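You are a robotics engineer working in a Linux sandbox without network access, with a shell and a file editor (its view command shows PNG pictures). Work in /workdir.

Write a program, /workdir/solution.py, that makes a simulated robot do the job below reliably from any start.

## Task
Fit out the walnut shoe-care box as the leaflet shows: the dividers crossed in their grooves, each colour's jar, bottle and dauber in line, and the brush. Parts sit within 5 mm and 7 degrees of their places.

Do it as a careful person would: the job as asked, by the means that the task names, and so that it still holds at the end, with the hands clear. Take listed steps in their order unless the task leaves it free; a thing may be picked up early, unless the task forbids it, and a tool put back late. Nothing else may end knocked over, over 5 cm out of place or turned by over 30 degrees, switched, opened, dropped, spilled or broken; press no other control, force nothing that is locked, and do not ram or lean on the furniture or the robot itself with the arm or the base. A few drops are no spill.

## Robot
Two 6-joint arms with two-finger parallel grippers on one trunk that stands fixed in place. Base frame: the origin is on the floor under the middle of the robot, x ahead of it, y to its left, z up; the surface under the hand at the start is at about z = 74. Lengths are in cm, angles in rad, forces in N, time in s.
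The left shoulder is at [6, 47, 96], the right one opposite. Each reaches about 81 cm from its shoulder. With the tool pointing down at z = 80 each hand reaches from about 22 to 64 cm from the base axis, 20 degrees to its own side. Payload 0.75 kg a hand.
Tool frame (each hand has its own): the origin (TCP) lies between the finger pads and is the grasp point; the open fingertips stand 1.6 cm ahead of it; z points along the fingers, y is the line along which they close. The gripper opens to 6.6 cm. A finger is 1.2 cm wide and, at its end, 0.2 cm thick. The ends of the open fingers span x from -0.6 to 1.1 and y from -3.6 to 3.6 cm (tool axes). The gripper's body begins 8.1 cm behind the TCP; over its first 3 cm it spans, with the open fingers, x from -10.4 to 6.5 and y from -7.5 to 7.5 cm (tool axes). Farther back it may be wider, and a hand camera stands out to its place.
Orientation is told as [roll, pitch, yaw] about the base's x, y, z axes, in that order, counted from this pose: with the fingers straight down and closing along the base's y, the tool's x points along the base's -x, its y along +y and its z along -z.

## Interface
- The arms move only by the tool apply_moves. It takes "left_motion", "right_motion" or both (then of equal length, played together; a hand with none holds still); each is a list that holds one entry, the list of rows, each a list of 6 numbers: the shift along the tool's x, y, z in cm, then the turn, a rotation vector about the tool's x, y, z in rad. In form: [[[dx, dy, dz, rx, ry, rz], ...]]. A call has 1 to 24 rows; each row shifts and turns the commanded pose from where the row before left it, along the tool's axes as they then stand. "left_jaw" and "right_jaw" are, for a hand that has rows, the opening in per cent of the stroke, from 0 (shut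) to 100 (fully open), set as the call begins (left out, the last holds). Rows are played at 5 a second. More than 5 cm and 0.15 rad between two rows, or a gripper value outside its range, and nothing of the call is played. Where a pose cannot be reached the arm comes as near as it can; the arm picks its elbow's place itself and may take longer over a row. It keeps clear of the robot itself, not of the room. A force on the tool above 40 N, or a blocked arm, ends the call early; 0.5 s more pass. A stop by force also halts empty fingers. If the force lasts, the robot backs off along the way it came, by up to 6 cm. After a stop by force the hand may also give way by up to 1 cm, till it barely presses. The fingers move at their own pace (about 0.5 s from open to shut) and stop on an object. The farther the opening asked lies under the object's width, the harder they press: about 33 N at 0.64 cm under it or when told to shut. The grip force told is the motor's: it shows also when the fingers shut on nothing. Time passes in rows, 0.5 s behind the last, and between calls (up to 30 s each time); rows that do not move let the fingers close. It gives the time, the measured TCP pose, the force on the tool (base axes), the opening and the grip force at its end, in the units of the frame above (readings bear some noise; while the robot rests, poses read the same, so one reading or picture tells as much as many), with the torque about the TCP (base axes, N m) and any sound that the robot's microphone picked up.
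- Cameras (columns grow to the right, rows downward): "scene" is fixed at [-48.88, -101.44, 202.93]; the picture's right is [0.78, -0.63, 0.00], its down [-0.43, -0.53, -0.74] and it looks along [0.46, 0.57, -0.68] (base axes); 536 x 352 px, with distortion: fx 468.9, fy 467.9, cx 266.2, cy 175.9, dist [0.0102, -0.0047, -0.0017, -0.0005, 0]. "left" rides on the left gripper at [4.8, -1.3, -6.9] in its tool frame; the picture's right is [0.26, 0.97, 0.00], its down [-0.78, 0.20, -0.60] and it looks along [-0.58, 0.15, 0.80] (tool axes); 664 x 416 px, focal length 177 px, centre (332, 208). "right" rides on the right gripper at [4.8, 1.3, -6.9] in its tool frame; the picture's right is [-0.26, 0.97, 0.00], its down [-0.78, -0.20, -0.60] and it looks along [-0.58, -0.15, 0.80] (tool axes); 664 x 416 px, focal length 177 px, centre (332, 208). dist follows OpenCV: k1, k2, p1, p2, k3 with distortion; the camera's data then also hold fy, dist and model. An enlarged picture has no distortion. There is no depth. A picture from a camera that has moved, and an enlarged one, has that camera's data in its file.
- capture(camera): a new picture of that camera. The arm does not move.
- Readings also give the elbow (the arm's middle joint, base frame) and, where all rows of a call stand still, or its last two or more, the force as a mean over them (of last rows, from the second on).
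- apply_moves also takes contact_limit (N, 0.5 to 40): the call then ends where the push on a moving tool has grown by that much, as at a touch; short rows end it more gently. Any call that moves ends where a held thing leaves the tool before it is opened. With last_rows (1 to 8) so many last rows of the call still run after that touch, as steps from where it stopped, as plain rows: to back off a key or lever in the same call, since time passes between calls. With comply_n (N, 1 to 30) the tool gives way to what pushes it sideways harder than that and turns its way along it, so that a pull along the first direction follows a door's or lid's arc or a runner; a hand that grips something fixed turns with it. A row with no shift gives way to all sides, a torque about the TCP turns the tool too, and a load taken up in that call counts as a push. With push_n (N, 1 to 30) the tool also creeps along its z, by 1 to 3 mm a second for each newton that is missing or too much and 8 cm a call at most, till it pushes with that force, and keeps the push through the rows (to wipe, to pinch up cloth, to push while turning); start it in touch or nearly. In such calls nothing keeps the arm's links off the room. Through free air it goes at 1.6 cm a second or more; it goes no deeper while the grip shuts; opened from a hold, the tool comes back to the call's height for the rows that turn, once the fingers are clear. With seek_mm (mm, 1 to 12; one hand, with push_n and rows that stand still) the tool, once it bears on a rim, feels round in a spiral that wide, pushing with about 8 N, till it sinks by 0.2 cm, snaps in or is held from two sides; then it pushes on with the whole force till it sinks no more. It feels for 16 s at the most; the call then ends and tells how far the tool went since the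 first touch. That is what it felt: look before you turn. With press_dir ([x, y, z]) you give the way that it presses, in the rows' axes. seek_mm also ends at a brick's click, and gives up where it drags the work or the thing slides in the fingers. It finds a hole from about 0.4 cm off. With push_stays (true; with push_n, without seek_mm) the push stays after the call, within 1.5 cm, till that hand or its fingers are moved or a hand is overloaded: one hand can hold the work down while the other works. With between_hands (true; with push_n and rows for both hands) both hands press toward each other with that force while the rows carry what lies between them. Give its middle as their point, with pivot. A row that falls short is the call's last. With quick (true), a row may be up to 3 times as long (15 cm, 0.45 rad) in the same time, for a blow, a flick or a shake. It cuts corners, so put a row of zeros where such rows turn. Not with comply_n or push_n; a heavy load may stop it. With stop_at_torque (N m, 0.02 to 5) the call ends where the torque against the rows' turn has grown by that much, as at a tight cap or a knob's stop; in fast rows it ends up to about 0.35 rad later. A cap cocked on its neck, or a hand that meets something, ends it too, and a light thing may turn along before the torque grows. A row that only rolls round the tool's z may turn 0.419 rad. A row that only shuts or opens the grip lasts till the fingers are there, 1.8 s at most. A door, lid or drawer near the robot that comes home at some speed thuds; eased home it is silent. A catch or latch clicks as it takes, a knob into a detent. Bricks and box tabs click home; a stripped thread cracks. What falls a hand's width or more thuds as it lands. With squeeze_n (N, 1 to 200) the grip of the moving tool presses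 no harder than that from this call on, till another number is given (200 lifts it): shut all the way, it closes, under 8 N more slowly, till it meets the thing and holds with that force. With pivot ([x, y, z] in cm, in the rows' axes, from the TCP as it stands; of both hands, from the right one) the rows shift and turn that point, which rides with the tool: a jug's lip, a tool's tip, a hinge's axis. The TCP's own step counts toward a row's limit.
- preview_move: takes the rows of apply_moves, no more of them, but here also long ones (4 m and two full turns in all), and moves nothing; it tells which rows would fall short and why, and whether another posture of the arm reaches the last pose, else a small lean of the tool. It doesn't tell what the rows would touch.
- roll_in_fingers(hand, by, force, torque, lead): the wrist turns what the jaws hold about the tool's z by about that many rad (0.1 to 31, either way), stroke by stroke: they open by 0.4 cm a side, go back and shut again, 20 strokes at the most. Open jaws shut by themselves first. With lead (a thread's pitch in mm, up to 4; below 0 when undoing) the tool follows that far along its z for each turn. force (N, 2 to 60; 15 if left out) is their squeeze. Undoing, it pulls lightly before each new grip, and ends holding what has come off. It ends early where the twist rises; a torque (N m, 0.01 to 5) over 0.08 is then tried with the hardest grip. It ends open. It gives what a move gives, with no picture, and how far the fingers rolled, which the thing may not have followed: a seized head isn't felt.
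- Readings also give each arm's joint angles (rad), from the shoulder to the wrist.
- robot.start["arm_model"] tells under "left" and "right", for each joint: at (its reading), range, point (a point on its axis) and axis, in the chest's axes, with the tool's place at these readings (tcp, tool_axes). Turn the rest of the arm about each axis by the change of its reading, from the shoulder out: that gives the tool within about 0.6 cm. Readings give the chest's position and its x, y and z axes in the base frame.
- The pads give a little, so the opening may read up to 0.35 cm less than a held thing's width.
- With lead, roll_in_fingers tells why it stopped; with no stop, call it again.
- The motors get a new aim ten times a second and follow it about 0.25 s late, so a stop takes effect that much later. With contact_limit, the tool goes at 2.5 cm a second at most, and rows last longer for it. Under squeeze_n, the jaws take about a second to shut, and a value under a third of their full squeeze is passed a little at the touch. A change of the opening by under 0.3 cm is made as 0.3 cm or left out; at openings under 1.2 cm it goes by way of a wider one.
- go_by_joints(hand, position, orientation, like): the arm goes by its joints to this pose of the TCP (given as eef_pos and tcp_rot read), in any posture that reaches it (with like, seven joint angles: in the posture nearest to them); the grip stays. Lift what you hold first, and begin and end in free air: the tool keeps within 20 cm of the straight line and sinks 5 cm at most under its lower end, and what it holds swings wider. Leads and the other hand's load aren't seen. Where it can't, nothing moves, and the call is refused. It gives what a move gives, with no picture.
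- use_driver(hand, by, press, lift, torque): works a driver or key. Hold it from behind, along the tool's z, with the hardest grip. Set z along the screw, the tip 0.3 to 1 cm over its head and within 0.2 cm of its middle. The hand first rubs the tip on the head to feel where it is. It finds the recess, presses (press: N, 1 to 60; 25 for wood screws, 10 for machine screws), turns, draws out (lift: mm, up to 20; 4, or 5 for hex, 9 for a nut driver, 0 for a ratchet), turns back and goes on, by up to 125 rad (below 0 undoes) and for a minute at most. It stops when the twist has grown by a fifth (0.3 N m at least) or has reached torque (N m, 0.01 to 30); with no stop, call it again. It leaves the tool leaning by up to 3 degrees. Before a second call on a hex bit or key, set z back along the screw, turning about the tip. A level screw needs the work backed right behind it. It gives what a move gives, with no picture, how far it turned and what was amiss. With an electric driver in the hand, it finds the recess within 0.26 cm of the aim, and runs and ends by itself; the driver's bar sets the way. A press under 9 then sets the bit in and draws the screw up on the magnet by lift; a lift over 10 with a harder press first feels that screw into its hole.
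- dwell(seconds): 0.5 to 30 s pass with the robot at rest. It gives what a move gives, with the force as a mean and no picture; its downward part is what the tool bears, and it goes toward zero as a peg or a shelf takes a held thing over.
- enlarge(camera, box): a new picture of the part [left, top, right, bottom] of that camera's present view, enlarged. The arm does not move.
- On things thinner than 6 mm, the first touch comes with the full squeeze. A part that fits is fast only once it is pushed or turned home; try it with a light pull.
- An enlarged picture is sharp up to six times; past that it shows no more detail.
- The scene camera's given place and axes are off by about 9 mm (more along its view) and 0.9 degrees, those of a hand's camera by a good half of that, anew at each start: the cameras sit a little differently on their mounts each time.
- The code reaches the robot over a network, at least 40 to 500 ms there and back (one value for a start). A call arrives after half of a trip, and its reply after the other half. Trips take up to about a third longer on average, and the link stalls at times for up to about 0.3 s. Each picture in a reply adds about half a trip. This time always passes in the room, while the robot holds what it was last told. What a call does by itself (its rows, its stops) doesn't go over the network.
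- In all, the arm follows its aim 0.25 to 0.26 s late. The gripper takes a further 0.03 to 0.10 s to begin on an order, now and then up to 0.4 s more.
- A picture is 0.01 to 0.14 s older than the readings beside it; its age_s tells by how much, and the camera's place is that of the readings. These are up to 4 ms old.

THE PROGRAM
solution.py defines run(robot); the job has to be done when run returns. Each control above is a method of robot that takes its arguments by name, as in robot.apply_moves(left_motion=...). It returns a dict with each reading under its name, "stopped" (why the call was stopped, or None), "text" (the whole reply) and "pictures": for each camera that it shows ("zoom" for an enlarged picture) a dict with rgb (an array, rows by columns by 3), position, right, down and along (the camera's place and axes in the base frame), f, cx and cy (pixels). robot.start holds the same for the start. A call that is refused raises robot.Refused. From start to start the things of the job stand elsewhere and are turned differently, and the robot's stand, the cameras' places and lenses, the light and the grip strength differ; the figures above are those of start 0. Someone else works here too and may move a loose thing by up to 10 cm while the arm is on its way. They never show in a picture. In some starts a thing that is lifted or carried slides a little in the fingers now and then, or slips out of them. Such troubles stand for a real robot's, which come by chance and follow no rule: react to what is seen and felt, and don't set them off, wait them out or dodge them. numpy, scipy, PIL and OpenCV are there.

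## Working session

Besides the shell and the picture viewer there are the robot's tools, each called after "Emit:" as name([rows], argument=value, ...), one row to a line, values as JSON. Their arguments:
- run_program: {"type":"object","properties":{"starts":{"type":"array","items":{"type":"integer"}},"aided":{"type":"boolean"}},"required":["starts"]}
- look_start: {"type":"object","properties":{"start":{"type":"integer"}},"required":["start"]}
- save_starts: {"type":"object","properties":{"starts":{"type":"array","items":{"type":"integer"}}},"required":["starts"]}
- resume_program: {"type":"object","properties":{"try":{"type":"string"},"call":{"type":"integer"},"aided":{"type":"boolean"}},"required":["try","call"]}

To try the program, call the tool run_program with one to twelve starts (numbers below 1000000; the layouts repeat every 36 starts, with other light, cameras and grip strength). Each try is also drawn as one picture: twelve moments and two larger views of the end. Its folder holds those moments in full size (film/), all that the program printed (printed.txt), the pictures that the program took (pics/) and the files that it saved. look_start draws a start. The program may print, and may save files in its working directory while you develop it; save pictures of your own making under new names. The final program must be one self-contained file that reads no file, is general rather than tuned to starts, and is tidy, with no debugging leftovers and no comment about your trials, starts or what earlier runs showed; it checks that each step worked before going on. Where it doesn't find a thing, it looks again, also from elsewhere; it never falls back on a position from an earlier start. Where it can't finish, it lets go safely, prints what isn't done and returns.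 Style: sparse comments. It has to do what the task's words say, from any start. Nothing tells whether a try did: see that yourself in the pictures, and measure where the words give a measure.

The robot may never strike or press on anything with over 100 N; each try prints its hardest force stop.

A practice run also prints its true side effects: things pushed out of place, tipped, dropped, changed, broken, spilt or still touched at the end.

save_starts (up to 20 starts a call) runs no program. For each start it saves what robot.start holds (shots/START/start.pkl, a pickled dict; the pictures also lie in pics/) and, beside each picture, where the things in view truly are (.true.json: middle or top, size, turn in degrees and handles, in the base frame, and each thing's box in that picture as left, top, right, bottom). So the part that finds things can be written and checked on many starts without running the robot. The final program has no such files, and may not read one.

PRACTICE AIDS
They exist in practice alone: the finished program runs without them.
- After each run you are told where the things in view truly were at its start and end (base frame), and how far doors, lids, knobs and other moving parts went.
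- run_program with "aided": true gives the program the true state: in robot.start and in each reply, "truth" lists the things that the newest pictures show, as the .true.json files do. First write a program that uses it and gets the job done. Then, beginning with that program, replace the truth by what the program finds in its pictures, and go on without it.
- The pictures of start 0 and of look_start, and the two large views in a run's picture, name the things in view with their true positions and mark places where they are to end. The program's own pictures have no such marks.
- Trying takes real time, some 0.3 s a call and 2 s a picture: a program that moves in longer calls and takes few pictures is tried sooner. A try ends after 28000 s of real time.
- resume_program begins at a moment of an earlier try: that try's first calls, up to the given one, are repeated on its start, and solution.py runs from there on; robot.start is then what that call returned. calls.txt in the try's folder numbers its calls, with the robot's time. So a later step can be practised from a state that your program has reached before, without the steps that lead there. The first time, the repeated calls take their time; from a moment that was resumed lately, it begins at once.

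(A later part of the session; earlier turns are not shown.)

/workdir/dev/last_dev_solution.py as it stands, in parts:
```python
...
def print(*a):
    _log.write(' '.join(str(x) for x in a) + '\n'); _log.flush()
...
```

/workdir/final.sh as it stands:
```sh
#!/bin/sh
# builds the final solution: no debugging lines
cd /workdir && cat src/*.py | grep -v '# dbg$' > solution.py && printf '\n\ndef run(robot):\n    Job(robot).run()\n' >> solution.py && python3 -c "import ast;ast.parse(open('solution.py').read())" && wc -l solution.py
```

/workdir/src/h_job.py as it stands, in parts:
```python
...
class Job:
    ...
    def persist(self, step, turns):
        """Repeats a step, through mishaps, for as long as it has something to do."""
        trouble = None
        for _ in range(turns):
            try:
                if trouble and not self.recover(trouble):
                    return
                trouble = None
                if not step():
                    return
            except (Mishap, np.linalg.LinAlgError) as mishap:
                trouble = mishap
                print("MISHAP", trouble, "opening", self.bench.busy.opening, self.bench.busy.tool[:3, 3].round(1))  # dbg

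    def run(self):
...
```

```bash
cd /workdir && cat src/e_world.py
```

```text
# ---------------------------------------------------------------- what is where

CONTACT = np.array([PAD, 0, 0.9])
HALF_TURN = planar(0, 0, 0, np.pi)


def ring(radius, z, n=6):
    return [(radius * math.cos(a), radius * math.sin(a), z) for a in np.arange(n) * 2 * np.pi / n]


def grid(*axes):
    return list(itertools.product(*axes))


def stand(*sizes):
    s = Shape()
    s.blocks = [((-x / 2, -y / 2, 0), (x / 2, y / 2, z)) for x, y, z in sizes]
    return s


class Rest:
    """A way to lie, with its middle over the origin, and by how much its tilt is unsure."""

    def __init__(self, kind, roll, pitch, height):
        R = turn([0, pitch, 0]) @ turn([roll, 0, 0])
        upright = roll == pitch == 0
        lowest = ((kind.balls[:, :3] - kind.middle) @ R[2] - kind.balls[:, 3]).min()
        self.T = pose((0, 0, height - lowest), R) @ pose(-kind.middle)
        self.probes = kind.probes if upright else kind.bulk
        self.boxed = height >= FLOOR
        self.tilt = 0.15 if (roll + abs(pitch)) % (np.pi / 2) or height == RIM else 0.0 if upright else 0.04
        self.yaws = [0] if upright and kind.round else np.arange(0, np.pi * (2 - upright), (0.8 if upright else 1.4) / kind.size.max())


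class Grips:
    """Grasps that close on one width, as tool poses in the part's frame, and how awkward each is.

    A way is x and z of the spot, the tool's cant about x, its lean, and how far its tips pass the spot."""

    def __init__(self, shape, width, ways, steepest=np.pi, slack=1.7, slant=0.25):
        ways = np.array(ways)
        poses = np.array([pose((x, 0, z), turn([cant, 0, 0])) @ tool_pose((0, 0, 0), 0, lean) @ pose((-PAD, 0, past - TIP))
                          for x, z, cant, lean, past in ways])
        balls = np.vstack([gripper_balls(side, width) for side in (1, -1)])
        clear = (shape.distance(carry(poses, balls[:, :3])) - 1.25 * balls[:, 3])[:, balls[:, 3] > 0.4].min(1) > -0.2
        x, _, cant, lean, _ = ways[clear].T
        skew = np.abs(np.sin(2 * cant))
        self.width, self.gape, self.poses, self.slant = width, min(OPEN, width + slack), poses[clear], slant + skew.max() / 2
        self.awkward = 0.04 * x * x + 0.5 * (lean < -0.1) + 3 * (lean > steepest) + 3 * (skew > 0.1) + 2 * skew


class Kind:
    """A sort of part. Probes are (material, weight, points): inside it, or with a weight below 0 beside it.

    The probes fit a part that stands, the bulk fits it any way up. The grips seat it; the spare ones only pass it on."""

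    def __init__(self, name, shape, probes, bulk, size, grips, spare, base=0.0, rack=None, sure=1.3):
        self.name, self.shape, self.probes, self.bulk, self.size = name, shape, probes, bulk, np.array(size)
        self.grips, self.spare, self.rack, self.sure = Grips(shape, *grips), Grips(shape, *spare), rack, sure
        self.round, self.flat = size[0] == size[1], size[1] < 1
        self.middle = np.array([0, 0, size[2] / 2])
        r = size[1] / 2
        self.balls = np.array([(x, 0, z, r) for x in np.linspace(r - size[0] / 2, size[0] / 2 - r, 1 if self.round else 9)
                               for z in np.linspace(r, size[2] - r, 4 if self.round else 2)])
        self.turns = np.array([planar(0, 0, 0, a) for a in np.arange(0, 2 * np.pi, np.pi / (12 if self.round else 1))])
        tilts = grid([0], (0, 0.5, 1.0, np.pi / 2)) if self.round else grid((0, 0.75, np.pi / 2), (0, -3 / size[0], 3 / size[0]))
        self.rests = [Rest(self, 0, 0, base)] + [Rest(self, roll, pitch, height) for roll, pitch in tilts for height in (0, FLOOR, RIM)]


LEANS = np.radians(np.r_[-64:-40:4, -40:40:8, 40:65:4])
SIDELONG = np.radians([-120, -105, -90, -75, -60, 60, 75, 90, 105, 120])
ACROSS = grid((-np.pi / 2, np.pi / 2), np.radians(np.arange(-40, 41, 10)))
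BOX, GRIPPER = box_shape(), gripper_shape()
BOX_PROBES = [("felt", 0.3, grid((-3.5, -1, 1.5), (-5, 0, 5, 10), [1]) + grid((-4, 0, 4), [-11.9], [1])),
              ("walnut", 0.7, grid((-7.1, 5.2, 7.1), np.arange(-8, 15, 3.1), [4]) + grid((-5, -1, 3), (-14.6, -9, 14.6), [4])),
              ("walnut", -0.3, grid((-9.5, 9.5), (-10, 0, 10), [4.5]) + grid((-4, 4), (-17, 17), [4.5]))]


def divider(long):
    half = 11.65 if long else 5.85
    xs = [x for x in np.arange(0.7 - half, half - 0.5, (half - 0.7) / (7 if long else 4)) if not long or abs((x + 2.9) % 5.8 - 2.9) > 0.6]
    ends = (-half - 1, half + 1)
    probes = [("pine top", 1, grid(xs, [0], [3.4])), ("pine top", -0.8, grid(xs, (-0.9, 0.9), [3.4])), ("pine top", -0.2, grid(ends, [0], [3.4]))]
    bulk = [("pine", 1, grid(xs, [0], (0.7, 2.7))), ("pine", -0.6, grid(xs, [0], (-0.9, 4.3))), ("pine", -0.3, grid(ends, [0], (0.7, 2.7)))]
    grips = 0.6, grid((-8.7, -2.9, 2.9, 8.7) if long else (-2.9, 2.9), [2.75], [0], LEANS, [0.7])
    spots = (-9.8, -3.5, 3.5, 9.8) if long else (-4.8, -3.5, 3.5, 4.8)
    spare = 3.4, [(x, 1.7, cant, lean, 0.2 - abs(math.tan(lean)) / 2) for x in spots for cant, lean in ACROSS], np.pi, 1.0, 0.55
    return Kind("long divider" if long else "short divider", divider_shape(long), probes, bulk, (2 * half, 0.6, 3.4), grips, spare,
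                0.8, stand((1.16 * half + 2, 2.0, 2.0), (1.16 * half + 2.7, 4.9, 0.8)), 1.2)


def jar(c):
    probes = [(c + " top", 0.7, ring(1.5, 5.3) + ring(0.6, 5.3, 3)), (c + " top", -0.7, ring(3, 5.3)), (c, 0.3, ring(1.2, 3.8))]
    bulk = [(c, 0.8, ring(1.3, 3.8) + ring(1.3, 4.8)), (c, 0.2, ring(1.3, 0.5)), (c, -0.7, ring(3.3, 4.6) + ring(1, 6.7))]
    grips, spare = (4.1, grid([0], [4.75], [0], LEANS, [0.7])), (4.6, grid([0], [1.3], [0], SIDELONG, [0.7]))
    return Kind(c + " jar", jar_shape(c), probes, bulk, (4.6, 4.6, 5.3), grips, spare)


def bottle(c):
    probes = [("white top", 0.6, ring(0.7, 8.4)), ("white top", -0.6, ring(1.9, 8.4)), (c, 0.6, ring(1.8, 4.8)), (c, -0.3, ring(3.8, 4))]
    bulk = [("white", 0.4, ring(0.5, 7.7)), ("white", -0.3, ring(2.1, 7.7)), (c, 0.7, ring(1.2, 5.0) + ring(1.2, 0.5, 3)), (c, -0.4, ring(3.5, 5))]
    grips, spare = (2.3, grid([0], [7.45], [0], LEANS, [0.7])), (4.5, grid([0], [3.0], [0], SIDELONG, [0.7]))
    return Kind(c + " bottle", bottle_shape(c), probes, bulk, (4.5, 4.5, 8.4), grips, spare, sure=1.25)


def dauber(c):
    m, band = c.replace("black", "dark"), ("brass", 0.3, [(0, 0, 7.7)])
    probes = [(m, 0.7, ring(0.6, 9.6)), (m, 0.4, grid([0], [0], (4.4, 5.2, 6, 6.8))), band, (m, -1, ring(1.7, 5.2) + ring(2, 9.6))]
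    bulk = [(m, 0.4, ring(0.5, 9.3)), (m, 0.5, grid([0], [0], np.arange(1, 7))), band, (m, -1, ring(1.6, 2) + ring(1.6, 5) + ring(2.1, 9.3))]
    grips, spare = (2.1, grid([0], [9.3], [0], LEANS, [0.7]), 0.66), (1.1, grid([0], (2.2, 5.4), [0], SIDELONG, [0.5]))
    return Kind(c + " dauber", dauber_shape(c), probes, bulk, (2.2, 2.2, 10.4), grips, spare, 0.6, stand((4.2, 4.2, 3.0)), 1.1)


def brush():
    xs = np.linspace(-5.2, 5.2, 6)
    beside = grid((-4, 0, 4), (-2.9, 2.9), [4.8]) + grid((-7.4, 7.4), (-0.8, 0.8), [4.8])
    probes = [("beech top", 1, grid(xs, (-1, 1), [4.8])), ("beech top", -0.8, beside)]
    bulk = [("beech", 0.7, grid(xs, (-1, 1), [4.1])), ("black", 0.3, grid(xs, [0], [1.4])), ("beech", -0.6, beside + grid(xs, [0], [6.2]))]
    spots = -2.5, 0, 2.5
    grips = 4.0, grid(spots, [4.25], [0], LEANS, [0.7]) + grid(spots, [3.95], (-0.55, -0.35, 0.35, 0.55), LEANS, [0.7])
    spare = 5.0, [(x, 2.5, cant, lean, 0.7) for x in (-3, 3) for cant, lean in ACROSS]
    return Kind("brush", brush_shape(), probes, bulk, (12.8, 4.0, 5.0), grips, spare)


LONG, SHORT, BRUSH = divider(True), divider(False), brush()
JARS, BOTTLES, DAUBERS = ([make(c) for c in COLOURS] for make in (jar, bottle, dauber))


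def finger_hulls(arm, angles, opening):
    return [carry(arm.camera(angles) @ inv(arm.mount), finger_hull(side, opening)) for side in (1, -1)]


class Shot(View):
    """A hand camera's picture, colour-balanced; its pose follows the arm's calibration."""

    def __init__(self, arm, picture, angles, opening):
        super().__init__(picture, arm.camera(angles), finger_hulls(arm, angles, opening))
        colour = self.table_colour(arm.cast, 0.07)
        if colour is not None:
            arm.level = 0.3 * arm.level + 0.7 * colour.mean()
        self.balance(arm.level * arm.cast * TABLE_COLOUR / TABLE_COLOUR.mean())
        self.arm, self.angles = arm, angles
        self.refresh()

    def refresh(self):
        self.camera, self.tool = self.arm.camera(self.angles), self.arm.true_pose(self.angles)


def learn_camera(arm, takes):
    """Finds the camera's colour cast, and its place beside the fingers, from (picture, angles, opening)."""
    mount = arm.mount
    views = [View(picture, arm.camera(angles), finger_hulls(arm, angles, opening)) for picture, angles, opening in takes]
    colours = [c for c in (view.table_colour(1, 0.3) for view in views) if c is not None] or [TABLE_COLOUR]
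    arm.cast = np.median([c / c.mean() for c in colours], 0) * TABLE_COLOUR.mean() / TABLE_COLOUR
    arm.level = np.median([c.mean() for c in colours])
    sights = []
    for picture, _, opening in takes[:5]:
        view = View(picture, mount)
        view.balance(arm.level * arm.cast * TABLE_COLOUR / TABLE_COLOUR.mean())
        sights += [(view, finger_shape(side, opening), np.eye(4)) for side in (1, -1)]
    tips = np.array([PAD, 0, TIP])
    found = max((fit(sights, loose(tips, (0.4, 0.4, 0.8), 0.009, mount[:3, :3])) for _ in range(3)), key=lambda f: f.score)
    arm.mount = shifted(mount, tips - carry(found.motion, tips)) if found.score > 0.4 else mount


class Calibration:
    """A Kalman filter over both arms' errors and the box's place, fed by every picture of the box."""

    ARM = [0.02, 0.012, 0.012, 0.04, 0.03, 0.04, 0.08, 0.08, 0.1, 0.009, 0.009, 0.009]
    JITTER = np.array([0.5, 0.6, 0.8, 2.0, 2.0, 1.5]) / 1000

    def __init__(self, arms):
        self.arms = arms
        self.place = np.zeros(3)
        self.covariance = np.diag(np.r_[self.ARM, self.ARM, 1, 1, 1] ** 2)

    @property
    def box(self):
        return planar(self.place[0], self.place[1], TABLE, self.place[2])

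    def put_box(self, T, shift=1.2, yaw=0.06):
        self.place = np.array([T[0, 3], T[1, 3], heading(T[:3, 0])])
        self.covariance[24:] = self.covariance[:, 24:] = 0
        self.unsettle(shift, yaw)

    def unsettle(self, shift, yaw):
        self.covariance[24:, 24:] += np.diag([shift, shift, yaw]) ** 2

    def expect(self, shot):
        """How the box seems to move in a shot with each unknown, and with the joints' play."""
        shot.refresh()
        centre, first = shot.tool[:3, 3], 12 * self.arms.index(shot.arm)
        slopes = np.zeros((6, 27))
        for k in range(12):
            D = shot.camera @ inv(shot.arm.camera(shot.angles, shot.arm.error + 1e-4 * np.eye(12)[k]))
            slopes[:, first + k] = np.r_[carry(D, centre) - centre, turn_of(D[:3, :3])] / 1e-4
        slopes[0, 24] = slopes[1, 25] = 1
        slopes[:, 26] = np.r_[np.cross(UP, centre - self.box[:3, 3]), UP]
        play = slopes[:, first:first + 6] * self.JITTER
        return centre, slopes, play @ play.T + np.diag([0.03] * 3 + [0.0015] * 3) ** 2

    def freedom(self, shot):
        centre, slopes, noise = self.expect(shot)
        return Freedom(centre, np.linalg.cholesky(slopes @ self.covariance @ slopes.T + 4 * noise))

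    def update(self, shot, freedom, found):
        centre, slopes, noise = self.expect(shot)
        seen = np.r_[carry(found.motion, centre) - centre, turn_of(found.motion[:3, :3])]
        evidence = np.linalg.inv(found.information - 0.999 * np.eye(6))
        S = slopes @ self.covariance @ slopes.T + noise + 6 * freedom.basis @ evidence @ freedom.basis.T
        S = S * max(1, seen @ np.linalg.solve(S, seen) / 16)
        gain = self.covariance @ slopes.T @ np.linalg.inv(S)
        change = gain @ seen
        self.covariance = self.covariance - gain @ S @ gain.T
        for k, arm in enumerate(self.arms):
            arm.error = arm.error + change[12 * k:12 * k + 12]
        self.place = self.place + change[24:]
        shot.refresh()


class Chart:
    """Several views, laid over level planes, in which parts are sought by their probes."""

    def __init__(self, views, low=(18, -62), high=(86, 62), cell=0.3):
        self.views, self.cell = views, cell
        xs, ys = (np.arange(a, b, cell) for a, b in zip(low, high))
        self.floor = np.stack(np.meshgrid(xs, ys, [TABLE], indexing="ij"), -1)[:, :, 0].astype(np.float32)
        self.steep, self.maps = [np.uint8(view.free * np.maximum(-view.rays()[..., 2], 0) ** 3) for view in views], {}

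    def lay(self, view, image, z):
        """A view's image, laid over the level z."""
        plane = np.array([(0, self.cell, 0), (self.cell, 0, 0), self.floor[0, 0] + z * UP - view.eye]).T
        lens = np.array([(view.f, 0, view.centre[0]), (0, view.f, view.centre[1]), (0, 0, 1)])
        flags = cv2.INTER_LINEAR | cv2.WARP_INVERSE_MAP
        return cv2.warpPerspective(image, lens @ view.camera[:3, :3].T @ plane, self.floor.shape[1::-1], flags=flags) / np.float32(255)

    def layers(self, material, z):
        """From each view, the material's likeness over the level z, and the weight that it has there."""
        for view, steep in zip(self.views, self.steep):
            over = view.eye[2] - TABLE - z
            if over > 2:
                yield self.lay(view, view.likeness(material), z), self.lay(view, steep, z) * np.float32(900 / over ** 2)

    def map(self, material, z):
        z = round(z * 2.5) / 2.5
        if (material, z) not in self.maps:
            total, weights = np.zeros(self.floor.shape[:2], np.float32), 0.03
            for likeness, weight in self.layers(material, z):
                total, weights = total + likeness * weight, weights + weight
            self.maps[material, z] = total / weights
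        return self.maps[material, z]

    def rate(self, probes, T):
        total = 0.0
        for material, weight, points in probes:
            for x, y, z in carry(T, points) - self.floor[0, 0]:
                i, j = np.clip(np.rint([x / self.cell, y / self.cell]), 0, np.array(self.floor.shape[:2]) - 1).astype(int)
                total += weight / len(points) * self.map(material, max(z, 0))[i, j] if z > -0.4 else 0
        return total

    def peaks(self, probes, rest, yaws, count, allowed=True):
        """The likeliest poses of a thing that rests as given, turned by any of the yaws."""
        best, which = np.full(self.floor.shape[:2], -9, np.float32), np.zeros(self.floor.shape[:2])
        rows, cols = best.shape
        for yaw in yaws:
            score = np.zeros_like(best)
            for material, weight, points in probes:
                for x, y, z in carry(planar(0, 0, 0, yaw) @ rest, points):
                    i, j = round(x / self.cell), round(y / self.cell)
                    if z > 0 and abs(i) < rows and abs(j) < cols:
                        part = self.map(material, z)[max(i, 0):rows + min(i, 0), max(j, 0):cols + min(j, 0)]
                        score[max(-i, 0):rows + min(-i, 0), max(-j, 0):cols + min(-j, 0)] += np.float32(weight / len(points)) * part
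            which[score > best] = yaw
            best = np.maximum(best, score)
        best = np.where(allowed, best, np.float32(-9))
        cv2.rectangle(best, (0, 0), (cols - 1, rows - 1), -9, int(6 / self.cell))
        found = []
        for _ in range(count):
            i, j = np.unravel_index(best.argmax(), best.shape)
            found.append((float(best[i, j]), planar(*self.floor[i, j], which[i, j]) @ rest))
            cv2.circle(best, (int(j), int(i)), int(2 / self.cell), -9, -1)
        return found


class Ground:
    """The bare table, and how high the unknown things on it can be: no view passes through them."""

    def __init__(self, chart, box):
        self.floor, self.cell, self.front = chart.floor, chart.cell, None
        self.bare = cv2.distanceTransform((chart.map("table", 0) > 0.6).astype(np.uint8), cv2.DIST_L2, 3) * self.cell
        self.relief, solid = np.zeros(self.bare.shape, np.float32), self.floor[..., 0] > box[0, 3] - 18
        for z in np.arange(0, 17, 1.6):
            solid &= sum((weight > 0.1) * likeness ** 2 for likeness, weight in chart.layers("table", z)) < 0.7
            self.relief[solid] = z + 1.6
        self.relief = cv2.morphologyEx(self.relief, cv2.MORPH_OPEN, np.ones((9, 9)))
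        leaflet = (self.floor[..., 0] - box[0, 3] - 19) / 0.55
        self.relief = np.clip(np.maximum(self.relief, leaflet), 0, 28).astype(np.float32)

    def explain(self, things):
        self.front = min(T[0, 3] for _, T in things)
        for shape, T in things:
            X = carry(inv(T), self.floor)
            beyond = (np.abs(X - shape.centre)[..., :2] - shape.extent[:2]).max(-1)
            self.relief[beyond < 2.5] = 0
            self.bare = np.minimum(self.bare, beyond - 1)
        self.relief = cv2.dilate(self.relief, np.ones((7, 7)))

    def cells(self, X):
        return tuple(np.clip(np.rint((X[:, :2] - self.floor[0, 0, :2]) / self.cell), 0, np.array(self.bare.shape) - 1).astype(int).T)

    def bears(self, poses, balls):
        """Tells for each pose whether bare table lies under the balls, no nearer to its edge than the parts stood."""
        X = carry(poses, balls[:, :3])
        bare = self.bare[self.cells(X.reshape(-1, 3))].reshape(len(poses), -1)
        return ((bare > 0.7 * balls[:, 3]) & (X[..., 0] > self.front - 1)).all(1)

    def height(self, X):
        return self.relief[self.cells(X)]
```

```bash
cd /workdir && cat src/f_bench.py
```

```text
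# ---------------------------------------------------------------- the bench as the pictures show it

SURVEY = [((33, 8, 100), -10, 10), ((52, 8, 99), -25, 22), ((44, 14, 100), -65, 15),
          ((54, 36, 99), -45, 5), ((44, 30, 99), 15, 12), ((30, 30, 101), 0, 0)]
SEARCHES = 5
STOCK = [LONG] + [SHORT] * 3 + BOTTLES + JARS + DAUBERS + [BRUSH]


class Part:
    """A part's pose is kept in the box's frame while it is in the box, and is None while it is held or lost."""

    def __init__(self, kind):
        self.kind, self.T, self.boxed, self.seat = kind, None, False, None
        self.home, self.last = None, np.array([45.0, 0.0, TABLE])
        self.searches, self.vain = SEARCHES, []  # where it was reached for in vain

    def doubt(self, T, fading):
        away = np.linalg.norm(np.array([self.last] + self.vain) - carry(T, self.kind.middle), axis=1)
        far = 0 if self.home is None else 0.015 * max(away[0] - 30, 0)
        return fading * min(away[0], 25) + far + 0.08 * (away[1:] < 3.5).sum()


class Bench:
    def __init__(self, robot):
        self.arms = [Arm(robot, hand) for hand in HANDS]
        self.calibration = Calibration(self.arms)
        self.parts, self.racks = [Part(kind) for kind in STOCK], []
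        self.ground = self.busy = None
        self.first = []  # the survey's pictures
        self.just_found = False

    @property
    def box(self):
        return self.calibration.box

    def where(self, part):
        return self.box @ part.T if part.boxed else part.T

    def put(self, part, T):
        local = inv(self.box) @ T
        part.boxed = bool((np.abs(carry(local, part.kind.middle)[:2]) < (7.6, 15.05)).all())
        part.T, part.last = local if part.boxed else T, carry(T, part.kind.middle)
        part.home = part.last if part.home is None else part.home

    def things(self, without=None):
        """Shapes and poses of all that is known to stand on the table."""
        parts = [(p.kind.shape, self.where(p)) for p in self.parts if p.T is not None and p is not without]
        return parts + self.racks + ([(BOX, self.box)] if self.calibration.place.any() else [])

    def room(self, poses, balls, without=None, more=()):
        """For each pose, the balls' least distance from known things, and their depth in what may be a thing."""
        X = carry(poses, balls[:, :3]).reshape(-1, 3)
        radii = np.tile(balls[:, 3], len(X) // len(balls))
        free = X[:, 2] - TABLE
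        for shape, T in self.things(without) + list(more):
            local = carry(inv(T), X)
            near = np.flatnonzero((np.abs(local - shape.centre) < shape.extent + 3 + radii[:, None]).all(1))
            free[near] = np.minimum(free[near], shape.distance(local[near]))
        depth = (self.ground.height(X) if self.ground else 12) + TABLE + radii - X[:, 2]
        return (free - radii).reshape(-1, len(balls)).min(1), np.maximum(depth.reshape(-1, len(balls)).max(1), 0)

    def other(self, arm):
        return self.arms[arm is self.arms[0]]

    def company(self, arm):
        """The other hand and its load, as things."""
        other = self.other(arm)
        return [(GRIPPER, other.tool), (other.held[0].kind.shape, other.load)] if other.held else []

    def travel(self, arm, goal):
        """Takes the arm to the goal's angles, as low over everything as is safe."""
        balls, start = arm.balls, arm.now
        line = arm.true_pose(np.linspace(start, goal, 2 + int(np.abs(goal - start).max() / 0.04)))
        heights, routes = line[:, 2, 3].copy(), []
        apart = np.linalg.norm(line[:, None, :2, 3] - line[[0, -1], :2, 3], axis=2)
        excused = np.maximum(self.room(line[[0, -1]], balls)[1] - 0.4 * apart, 0).max(1)
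        for rise in np.arange(0, 22, 1.5):
            line[:, 2, 3] = np.maximum(heights, min(heights[0], heights[-1]) + rise)
            path = arm.angles(line)[0]
            free, depth = self.room(arm.true_pose(path), balls, more=self.company(arm))
            lack = np.maximum(np.minimum(0.6 + 0.5 * apart.min(1), 3.0 if arm.held else 1.8) - free, 0).max()
            routes.append((30 * lack + 2 * np.maximum(depth - excused, 0).max() + rise, rise, path, line[:, 2, 3] - heights))
            if routes[-1][0] == rise:
                break
        _, _, path, raised = min(routes, key=lambda route: route[:2])
        if raised[0] > 1:
            arm.glide(arm.true_pose(path[0]), 3.0)
        if raised[-1] > 1:
            arm.follow(path[1:])
            arm.glide(arm.true_pose(goal), 3.0)
        else:
            arm.follow(np.vstack([path[1:], goal]))

    def park(self, arm):
        goal = arm.angles(tool_pose((30, 42 * arm.side, 106), -0.2 * arm.side, 0.1))[0]
        if np.abs(arm.now - goal).max() > 0.15:
            self.travel(arm, goal)

    def call(self, arm):
        """Clears the table for this arm."""
        self.busy = self.other(arm)
        self.park(self.busy)
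        self.busy = arm

    def shoot(self, arm):
        return Shot(arm, *arm.capture())

    def vantage(self, arm, target, distance, tried=(), along=None):
        """Angles from which the camera sees the target well, unlike those tried or along a line, and what they cost."""
        radial = heading(target - arm.links.shoulder)
        choices = itertools.product(np.radians(np.arange(-90, 91, 18)), np.radians(np.arange(-10, 51, 12)), (-0.8, 0, 0.8), (0, 5))
        T = np.array([tool_pose(target, radial + a, lean, roll) @ pose((-2.5, 0, -distance - more)) for a, lean, roll, more in choices])
        c, cost = arm.angles(T)[0], arm.strain(T) + 0.1 * (np.linalg.norm(T[:, :3, 3] - target, axis=1) - distance)
        free, depth = self.room(T, gripper_balls(arm.side, OPEN), more=self.company(arm))
        cost += 10 * np.maximum(2.8 - free, 0) + 4 * depth
        eyes = (T @ arm.mount)[:, :3, 3]
        if along is not None:
            cost += 4 * np.maximum(0.6 - np.abs(unit(eyes - target) @ along), 0)
        for shape, where in self.things() + self.company(arm):
            back = inv(where)
            if shape.distance(carry(back, target)[None])[0] > 0.2:
                cost += 1.5 * shape.hides(np.tile(carry(back, target), (len(T), 1)), carry(back, eyes))
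        for other in tried:
            cost += 4 * np.exp(-((c - other) ** 2).sum(1) / 0.8)
        return c[cost.argmin()], cost.min()

    def view(self, target, distance, shots=(), arms=None):
        """A picture of the target from a new side, by the arm that takes it most easily."""
        offers = []
        for arm in arms or self.arms:
            goal, cost = self.vantage(arm, np.array(target), distance, [s.angles for s in shots if s.arm is arm])
            offers.append((cost + (arm is not self.busy) + 99 * bool(arm.held), arm, goal))
        _, arm, goal = min(offers, key=lambda offer: offer[0])
        self.call(arm)
        arm.jaw = arm.jaw if arm.held else OPEN
        self.travel(arm, goal)
        return self.shoot(arm)

    def watch(self, arm, target):
        """A picture by the free hand, which sees from the side how this one holds its part."""
        other = self.other(arm)
        self.travel(other, self.vantage(other, target, 13, along=arm.tool[:3, 1])[0])
        return self.shoot(other)

    def anchor(self, shot):
        """Ties a picture to the box, if it shows it."""
        appears = self.check_box(shot)
        shot.camera = self.box @ inv(appears) @ shot.camera
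        return shot

    def blockers(self, shot, without=None):
        held = shot.arm.held
        own = [(held[0].kind.shape, shot.tool @ inv(held[1]))] if held and held[0] is not without else []
        return self.things(without) + own + self.company(shot.arm)

    def box_share(self, shot):
        return shot.sees(carry(self.box, grid((-7, 0, 7), (-14, -7, 0, 7, 14), [RIM]))).mean()

    def see_box(self, shot):
        """Refines the calibration by a picture. Gives the box's pose as it appears there, and whether the picture speaks against it."""
        if not self.box_share(shot):
            return None, False
        blockers = [(shape, T) for shape, T in self.blockers(shot) if shape is not BOX]
        freedom = self.calibration.freedom(shot)
        found = fit([(shot, BOX, self.box)], freedom, blockers)
        print("   box fit", round(found.score, 2), round(found.weakest, 2), found.count, gap(self.box, found.motion @ self.box).round(3))  # dbg
        if found.weakest < 0.37 or found.count < 40:
            return None, found.count > 40 and found.weakest < (0.33 if found.count > 100 else 0.2)
        appears = inv(shot.camera) @ found.motion @ self.box
        self.calibration.update(shot, freedom, found)
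        return shot.camera @ appears, False

    def check_box(self, shot):
        """The box's pose as a picture shows it, or as it is known where the picture can't tell."""
        appears, denied = self.see_box(shot)
        if denied and not self.just_found:
            raise BoxMoved("the box isn't where it was")
        return self.box if appears is None else appears

    def find_box(self, shots):
        chart = Chart(shots, (10, -46), (86, 44), 0.6)
        self.calibration.put_box(chart.peaks(BOX_PROBES, np.eye(4), np.radians(np.arange(0, 360, 8)), 1)[0][1])
        rough, guesses = self.box, []
        shots = sorted(shots, key=lambda s: -self.box_share(s) / np.linalg.norm(s.eye - rough[:3, 3]) ** 0.5)
        for flip, along in itertools.product((np.eye(4), HALF_TURN), (-3, 3)):
            T = rough @ pose((0, along, 0)) @ flip
            fits = [fit([(s, BOX, T)], loose(rough[:3, 3], (1.5, 2, 1), (0.03, 0.03, 0.08))) for s in shots[:3]]
            guesses.append((np.mean([f.score for f in fits]), max(fits, key=lambda f: f.score).motion @ T))
        self.calibration.put_box(max(guesses, key=lambda guess: guess[0])[1], 1.5)
        return sum(self.see_box(s)[0] is not None for s in shots if self.box_share(s) > 0.3) > 1

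    def plain(self, part, T, shot):
        """The share of a part at T that a picture would show."""
        size = part.kind.size
        X = carry(T, grid(*[(-a / 2.5, a / 2.5) for a in size[:2]], size[2] * np.array([0.4, 1])))
        seen = shot.sees(X)
        for shape, where in self.blockers(shot, part):
            seen &= ~shape.hides(carry(inv(where), X), carry(inv(where), shot.eye))
        return seen.mean()

    def measure(self, part, T, shots, shift=0.4, tilt=0.0):
        """Fits a part, near T, to the pictures that show it best."""
        kind = part.kind
        worth = [self.plain(part, T, shot) ** 2 / np.linalg.norm(shot.eye - T[:3, 3]) for shot in shots]
        best = [shots[k] for n, k in enumerate(np.argsort(worth)[:-5:-1]) if n == 0 or worth[k] > 0.005]
        upright = T[2, 2] > 0.99
        turns = (tilt * (not (kind.flat and upright and tilt < 0.1)), tilt, 0 if kind.round and upright else shift / 8 + tilt)
        freedom = loose(carry(T, kind.middle), (shift, shift, 0.12 + 4 * tilt), turns, turn([0, 0, heading(T[:3, 0])]))
        found = fit([(shot, kind.shape, T) for shot in best], freedom, self.things(part))
        return found.score * min(1, found.count / 25), found.motion @ T

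    def measure_either(self, part, T, shots, shift, tilt):
        """As measure, but a divider that doesn't stand is also tried with its edges swapped, if a picture shows its face."""
        face = part.kind.flat and any(abs(carry(inv(T), shot.eye)[1]) > 4 for shot in shots)
        flips = [np.eye(4)] + [about(part.kind.middle, (np.pi, 0, 0))] * bool(face and T[2, 2] < 0.9)
        return max((self.measure(part, T @ flip, shots, shift, tilt) for flip in flips), key=lambda found: found[0])

    def crowded(self, part, T):
        X = carry(T, part.kind.balls[:, :3])
        things = [(shape, where) for shape, where in self.things(part) if shape is not part.kind.rack]
        return any((shape.distance(carry(inv(where), X)) < 0.7 * (shape is part.kind.shape)).mean() > 0.25 for shape, where in things)

    def sighting(self, part, T, chart, probes, shift, tilt):
        """Fits a part near T and rates it by colours and edges. What stood there in the first pictures is a fixture."""
        kind, likely = part.kind, chart.rate(probes, T)
        score, T = self.measure_either(part, T, chart.views, shift, tilt)
        if score < 0.25 or self.crowded(part, T):
            return 0, T
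        sunk = max(TABLE - carry(T, kind.balls[:, :3])[:, 2].min(), 0)
        rating = max(likely, chart.rate(probes, T)) + 1.5 * score - sunk - tilt * kind.flat
        if self.first:
            middle, homes = carry(T, kind.middle), [other.home for other in self.parts if other.kind is kind]
            rating -= 0.03 * max(self.ground.height(middle[None])[0] - kind.size[2] - 1, 0)
            if rating > 0.7 and all(home is not None and np.linalg.norm(middle - home) > 2 for home in homes):
                rating -= 1.5 * max(self.measure(part, T, self.first, 0.15, 0.02)[0] - 0.25, 0)
        return rating, T

    def find(self, part, chart, demand=0.0, fading=0.0):
        """Looks for a part all over a chart. With fading, a sighting counts for less the farther it is from the last."""
        kind, guesses = part.kind, []
        rests = kind.rests[:1] if part.home is None else kind.rests
        beyond = (np.abs(carry(inv(self.box), chart.floor)[..., :2]) - (7.6, 15.05)).max(-1)
        for rest in rests:
            allowed = beyond < kind.size.max() / 4 if rest.boxed else beyond > 0
            peaks = chart.peaks(rest.probes, rest.T, rest.yaws, 2 if rest.tilt else 14 if kind is SHORT else 5, allowed)
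            guesses += [(likely - rest.tilt - part.doubt(T, fading), rest, T) for likely, T in peaks if likely > 0.3 and not self.crowded(part, T)]
        guesses = sorted(guesses, key=lambda guess: -guess[0])[:3 + len(rests) // 2]
        found = [self.sighting(part, T, chart, rest.probes, 0.4 + 2 * rest.tilt, rest.tilt) for _, rest, T in guesses]
        if not found:
            return False
        rating, T = max(found, key=lambda sighting: sighting[0] - part.doubt(sighting[1], fading))
        if len(rests) > 1 and kind.round and rating < kind.sure + 0.3:
            head = kind.size[2] - 1.2
            for tilt, azimuth in grid((0.45, 0.9, 1.35), np.arange(10) * np.pi / 5):
                askew = pose(carry(T, head * UP), turn([0, 0, azimuth]) @ turn([0, tilt, 0])) @ pose(-head * UP)
                found.append(self.sighting(part, askew, chart, kind.bulk, 0.9, 0.2))
        rating, T = max(((rating - part.doubt(T, fading), T) for rating, T in found), key=lambda sighting: sighting[0])
        print("   find", kind.name, len(rests), round(rating, 2), 0, np.r_[carry(T, kind.middle), T[2, :3]].round(2))  # dbg
        if rating > kind.sure + demand:
            self.put(part, T)
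        elif not fading:
            part.last = carry(T, kind.middle)
        return part.T is not None

    def locate(self, part):
        """Looks for a part around where it was last, from more and more sides, then all over the table."""
        part.T, part.seat, shots = None, None, []
        demand = (0.2 if part.home is None else 0.45) - 0.06 * (SEARCHES - part.searches)
        part.searches -= 1
        centre = np.r_[part.last[:2], TABLE + 3]
        for reach in (0, 0, 0, 0, 9, 9, 9):
            angle = 2.1 * len(shots)
            shots.append(self.anchor(self.view(centre + reach * np.array([math.cos(angle), math.sin(angle), 0]), 22, shots)))
            chart = Chart(shots, centre[:2] - 21 - reach, centre[:2] + 21 + reach)
            if len(shots) > 2 and self.find(part, chart, demand - 0.075 * len(shots), 0.01):
                return True
        part.vain += [part.last] if part.home is None else []
        return self.find(part, Chart(shots + self.look_round()))

    def roll_call(self, shot, but=None):
        """Notes as lost the loose parts that a picture should show plainly and doesn't; tells whether all are there."""
        complete = True
        for part in self.parts:
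            if part.T is not None and part.seat is None and part is not but:
                T = self.where(part)
                near = np.linalg.norm(carry(T, part.kind.middle) - shot.eye) < 22
                if near and self.plain(part, T, shot) > 0.7 and self.measure(part, T, [shot], 0.3)[0] < 0.12:
                    print("   MISSING", part.kind.name, self.measure(part, T, [shot], 0.3)[0])  # dbg
                    part.T, complete = None, False
        return complete

    def relocate_box(self):
        centre, shots = self.box[:3, 3] + 3 * UP, []
        for _ in range(3):
            shots.append(self.view(centre, 26, shots))
        self.just_found = self.find_box(shots) or self.find_box(self.look_round())
        return self.just_found

    def look_round(self):
        shots = []
        for arm in self.arms:
            if arm.held:
                continue
            self.call(arm)
            arm.jaw, takes = OPEN, []
            for (x, y, z), azimuth, lean in SURVEY:
                self.travel(arm, arm.angles(tool_pose((x, y * arm.side, z), math.radians(azimuth) * arm.side, math.radians(lean)))[0])
                takes.append(arm.capture())
            if self.ground is None:
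                learn_camera(arm, takes)
            shots += [Shot(arm, *take) for take in takes]
        return shots

    def survey(self):
        shots = self.look_round()
        found = self.find_box(shots)
        for arm in self.arms[::-1]:
            near = []
            for offset in ((0, 0, 3), (0, 0, 3), (0, 0, 3), (10, 14 * arm.side, 3)):
                near.append(self.view(self.box[:3, 3] + offset, 20, near, [arm]))
                if self.box_share(near[-1]) > 0.3:
                    found = self.see_box(near[-1])[0] is not None
            shots += near
        if not found and not self.relocate_box():
            return False
        for shot in shots:
            shot.refresh()
        chart = Chart(shots)
        self.ground = Ground(chart, self.box)
        for part in self.parts:
            self.find(part, chart)
        self.racks = [(p.kind.rack, shifted(p.T, (0, 0, TABLE - p.T[2, 3]))) for p in self.parts if p.T is not None and p.kind.rack]
        self.ground.explain(self.things())
        self.first = shots
        return True
```

```bash
cd /workdir && cat src/g_plan.py
```

```text
# ---------------------------------------------------------------- planning

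LIFT, STAGE = 4.4, 9.0  # how far a part is raised after a pick, and from how far a hand comes to take one over
HANDOVER = 12.0


class Seat:
    """A place for a part, in the box's frame if it lies in the box."""

    def __init__(self, kind, T, boxed=True):
        self.kind, self.T, self.boxed = kind, T, boxed

    def offset(self, T):
        """How far a part's middle lies from its place, and by what angle it is turned out of it."""
        D = inv(self.T) @ T
        angle = math.atan2(np.linalg.norm(D[:2, 2]), D[2, 2])
        if not self.kind.round:
            angle = math.hypot(angle, math.atan2(D[1, 0], abs(D[0, 0])))
        return np.linalg.norm(carry(D, self.kind.middle) - self.kind.middle), angle

    def holds(self, T):
        shift, angle = self.offset(T)
        return shift < (0.42 if self.kind.size[1] > 3 else 0.32) and angle < 0.1


STEPS = [[Seat(LONG, planar(*CROSS, FLOOR, np.pi / 2))],
         [Seat(SHORT, planar(CROSS[0], y, FLOOR, 0)) for y in GROOVES],
         [Seat(kind, pose((JAR_ROW, y, FLOOR))) for kind, y in zip(JARS, COLUMNS)],
         [Seat(kind, pose((BOTTLE_ROW, y, FLOOR))) for kind, y in zip(BOTTLES, COLUMNS)],
         [Seat(kind, pose((HOLE_ROW, y, FLOOR))) for kind, y in zip(DAUBERS, COLUMNS)],
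         [Seat(BRUSH, pose((0, BAY, FLOOR)))]]


class Leg:
    """One pick and one placing: the arm, its grasp in the part's frame, and the part's turns at both ends."""

    def __init__(self, cost=np.inf, part=None, seat=None, arm=None, grips=None, grasp=None, turns=None):
        self.cost, self.part, self.seat, self.arm, self.grips, self.grasp, self.turns = cost, part, seat, arm, grips, grasp, turns
        self.relay = False


def cheapest(legs):
    return min(legs, key=lambda leg: leg.cost, default=Leg())


class Planner:
    """Chooses arms and grasps. A part gets to its seat at once, by way of a station, or from hand to hand."""

    def __init__(self, bench):
        self.bench, self.known = bench, {}
        self.failures, self.misses = [], collections.Counter()

    def costs(self, arm, part, T, grips, grasp=None, more=()):
        """The cost of holding the part at T, for each of its turns and grasps."""
        tools = T @ part.kind.turns[:, None] @ (grips.poses if grasp is None else grasp)
        cost = 0.7 * arm.strain(tools) + 0.3 * arm.strain(shifted(tools, LIFT * UP)) + 1.5 * (1 + tools[..., 2, 2])
        cost[(np.abs(tools[..., 2, 1]) > grips.slant) | (tools[..., 2, 2] > -0.4 + 0.2 * (grasp is not None))] = np.inf
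        fair = np.isfinite(cost)
        if fair.any():
            balls = gripper_balls(arm.side, grips.gape)
            body = balls[:, 3] > 1.5
            balls[~body, 3] *= 1 if grips is part.kind.grips else 0.5
            fingers, depth = self.bench.room(tools[fair], balls[~body], part, more)
            rest, deeper = self.bench.room(tools[fair], balls[body], part, more)
            cost[fair] += (8 * np.maximum(0.5 - fingers, 0) ** 2 + 2 * np.maximum(1.5 - rest, 0) ** 2 + 0.15 * np.maximum(depth, deeper)
                           + np.where((fingers < -0.15) | (rest < 0.1), np.inf, 0))
            for hand, tool in self.failures:
                if hand == arm.hand:
                    cost[fair] += 1.5 * np.exp(-((tools[fair] - tool) ** 2 * (20, 20, 20, 1)).sum((1, 2)) / 4)
        return cost

    def options(self, arm, part, T):
        key = arm.hand, id(part), T.tobytes()
            self.known[key] = self.costs(arm, part, T, part.kind.grips)

    def leg(self, part, source, seat):
        kind, legs = part.kind, []
        for arm in self.bench.arms:
            pick, place = self.options(arm, part, source), self.options(arm, part, self.bench.where(seat))
            cost = pick.min(0) + place.min(0) + kind.grips.awkward + 3 * self.misses[arm, seat]
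            g = cost.argmin()
            legs.append(Leg(cost[g], part, seat, arm, kind.grips, kind.grips.poses[g], kind.turns[[pick[:, g].argmin(), place[:, g].argmin()]]))
        return cheapest(legs)

    def lift(self, part):
        """The leg that takes up a part by a spare grasp, for the other hand."""
        kind, legs = part.kind, []
        for arm in self.bench.arms:
            cost = self.costs(arm, part, self.bench.where(part), kind.spare) + kind.spare.awkward + HANDOVER
            t, g = np.unravel_index(cost.argmin(), cost.shape)
            legs.append(Leg(cost[t, g], part, None, arm, kind.spare, kind.spare.poses[g], kind.turns[[t]]))
        return cheapest(legs)

    def stations(self, part):
        """Free places where the part can wait for another grasp."""
        bench, kind = self.bench, part.kind
        seats = STEPS[4] if kind in DAUBERS else STEPS[2] + STEPS[3] if kind.round else []
        seats = [s for s in seats if not bench.crowded(part, bench.where(s))]
        if kind in DAUBERS:
            return seats
        yaws = [0] if kind.round else np.arange(6) * np.pi / 6
        spots = np.array([planar(x, y, TABLE, yaw) for x, y, yaw in grid(np.arange(bench.ground.front, 60, 3.0), np.arange(-27, 28, 3.0), yaws)])
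        spots = spots[bench.ground.bears(spots, kind.balls) & (bench.room(shifted(spots, 2 * UP), kind.balls, part)[0] > 1.5)]
        reach = np.max([np.linalg.norm(spots[:, :3, 3] - arm.links.shoulder, axis=1) for arm in bench.arms], 0)
        return seats + [Seat(kind, T, False) for T in spots[np.argsort(reach, kind="stable")][:8 if kind.round else 30]]

    def by_way_of(self, part, station, goals):
        """What it costs to stop at a station, and to go on from there."""
        toll = 2.5 if part.kind in JARS + BOTTLES else 4.0
        return toll + cheapest(self.leg(part, self.bench.where(station), seat) for seat in goals).cost

    def plan(self, part, seat, direct=True):
        """The first leg of the easiest way to the seat."""
        source = self.bench.where(part)
        best = self.leg(part, source, seat) if direct else Leg()
        for station in self.stations(part) if best.cost > 4 else ():
            first = self.leg(part, source, station)
            if station is not seat and first.cost + 2.5 < best.cost:
                first.cost, first.relay = first.cost + self.by_way_of(part, station, [seat]), True
                best = cheapest([best, first])
        return cheapest([best, self.lift(part)]) if direct and best.cost > HANDOVER else best

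    def onward(self, arm, seat):
        """The leg that takes the held part, as it sits in the fingers, to a seat."""
        part, grasp = arm.held
        cost = self.costs(arm, part, self.bench.where(seat), arm.grips, grasp)[:, 0] + 3 * self.misses[arm, seat]
        return Leg(cost.min(), part, seat, arm, arm.grips, grasp, part.kind.turns[[0, cost.argmin()]])

    def meeting_poses(self, giver):
        """Poses of the held part between the arms, with what they cost the giver."""
        bench, (part, grasp) = self.bench, giver.held
        angles = grid(-giver.side * np.radians(np.arange(0, 121, 20)), np.radians(np.arange(0, 91, 15)), np.radians(np.arange(0, 360, 20)))
        tools = np.array([tool_pose((0, 0, 0), *a) for a in angles])
        tools = shifted(tools, -carry(tools @ inv(grasp), [part.kind.middle])[:, 0])
        tools = np.concatenate([shifted(tools, point) for point in grid((32, 40), [0], (TABLE + 15, TABLE + 22))])
        cost = giver.strain(tools) + giver.strain(backed(tools, 6)) + np.maximum(0.3 + giver.side * tools[:, 1, 2], 0) * 10
        tools, cost = tools[cost < 3], cost[cost < 3]
        free, depth = bench.room(tools, giver.balls)
        return tools @ inv(grasp), cost + 2 * np.maximum(3 - free, 0) + depth + 0.03 * (tools[:, 2, 3] - TABLE)

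    def handover(self, giver, grips, onward):
        """The leg in which the other hand takes the held part in the air, given what each of its grasps costs from then on."""
        bench, (part, grasp), taker = self.bench, giver.held, self.bench.other(giver)
        places, base = self.meeting_poses(giver)
        theirs, mine = gripper_balls(giver.side, giver.opening + 1.2), gripper_balls(taker.side, grips.gape)
        points, legs = carry(np.array([grasp, backed(grasp, 3)]), theirs[:, :3]), []
        for g, turned in grid(np.flatnonzero(np.isfinite(onward)), part.kind.turns[::1 + part.kind.round]):
            tool = turned @ grips.poses[g]
            own = carry(np.array([backed(tool, d) for d in (0, 2, 5)]), mine[:, :3])
            space = (np.linalg.norm(own[:, :, None, None] - points, axis=-1) - mine[:, 3, None, None] - theirs[:, 3]).min(axis=(0, 2, 3))
            tight = 3 * np.maximum(np.where(mine[:, 3] > 1.5, 2.5, 1.2) - space, 0).max() ** 2
            if space.min() > 0.4 and len(places):
                tools = places @ tool
                cost = base + taker.strain(tools) + taker.strain(backed(tools, STAGE)) + np.maximum(0.3 + taker.side * tools[:, 1, 2], 0) * 10
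                few = np.argsort(cost)[:6]
                free, depth = bench.room(tools[few], mine)
                cost = cost[few] + 2 * np.maximum(3 - free, 0) + depth + onward[g] + grips.awkward[g] + tight
                legs.append(Leg(cost.min(), part, Seat(part.kind, places[few[cost.argmin()]], False), taker, grips, grips.poses[g], [turned]))
        return cheapest(legs)

    def go_on(self, arm, goals, due):
        """The next leg for a held part. Its goals may be taken now only if they are due."""
        self.known, part, taker = {}, arm.held[0], self.bench.other(arm)
        kind, direct = part.kind, goals if due else []
        stops = [(seat, 0.0) for seat in direct] + [(s, self.by_way_of(part, s, goals)) for s in self.stations(part) if s not in direct]
        best = Leg()
        for seat, later in stops if arm.grips is kind.grips else ():
            leg = self.onward(arm, seat)
            leg.cost, leg.relay = leg.cost + min(later, 40), seat not in direct
            best = cheapest([best, leg])
        if best.cost > 25 and stops:
            onward = np.min([self.options(taker, part, self.bench.where(seat)).min(0) + later for seat, later in stops], 0)
            best = cheapest([best, self.handover(arm, kind.grips, onward + HANDOVER)])
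        return best if best.cost < 60 else self.handover(arm, kind.spare, np.zeros(len(kind.spare.poses)))

    def bars(self, seats, part):
        """Tells whether filling the seats would put a loose part out of the hands' reach."""
        bench, grips = self.bench, part.kind.grips
        if part.T is None or part.seat:
            return False
        coming = [(seat.kind.shape, bench.where(seat)) for seat in seats]
        now, later = (np.min([self.costs(arm, part, bench.where(part), grips, more=more) + grips.awkward for arm in bench.arms])
                      for more in ((), coming))
        return later > now + 2

    def next_leg(self, seats):
        """Among the open seats of a step, those whose parts have to change hands come first."""
        self.known = {}
        brush = self.bench.parts[-1]
        if seats[0].kind in DAUBERS and self.bars(seats, brush):
            leg = self.plan(brush, STEPS[-1][0], direct=False)
            if np.isfinite(leg.cost):
                return leg
        legs = [self.plan(part, seat) for seat in seats for part in self.bench.parts
                if part.kind is seat.kind and part.T is not None and part.seat is None]
        legs = [leg for leg in legs if np.isfinite(leg.cost)]
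        waiting = [leg for leg in legs if leg.part.boxed]
        relays = [leg for leg in legs if leg.relay]
        if seats[0].kind is SHORT or not legs:
            return min(waiting or legs, key=lambda leg: leg.cost, default=None)
        return max(waiting or relays or legs, key=lambda leg: leg.cost)
```

```bash
cd /workdir && python3 - <<'E'
p='src/h_job.py'; s=open(p).read()
old='''                trouble = mishap
'''
new='''                trouble = mishap
                print("Recovering: %s." % str(mishap).split(";")[0])
'''
assert s.count(old)==1
open(p,'w').write(s.replace(old,new))
E
./final.sh && python3 dev/lint.py && cp solution.py final_050.py && diff final_049.py final_050.py; grep -n "print(" solution.py
```

```text
2062 solution.py
defined once only: []
attrs never read: set()
longest line 147
2044a2045
>                 print("Recovering: %s." % str(mishap).split(";")[0])
2045:                print("Recovering: %s." % str(mishap).split(";")[0])
2052:            print("The box wasn't found.")
2056:            print("Not in place:", ", ".join(missing))
2058:            print("The box is fitted out." if STEPS[-1] in self.checked else "The last check of the box is missing.")
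```

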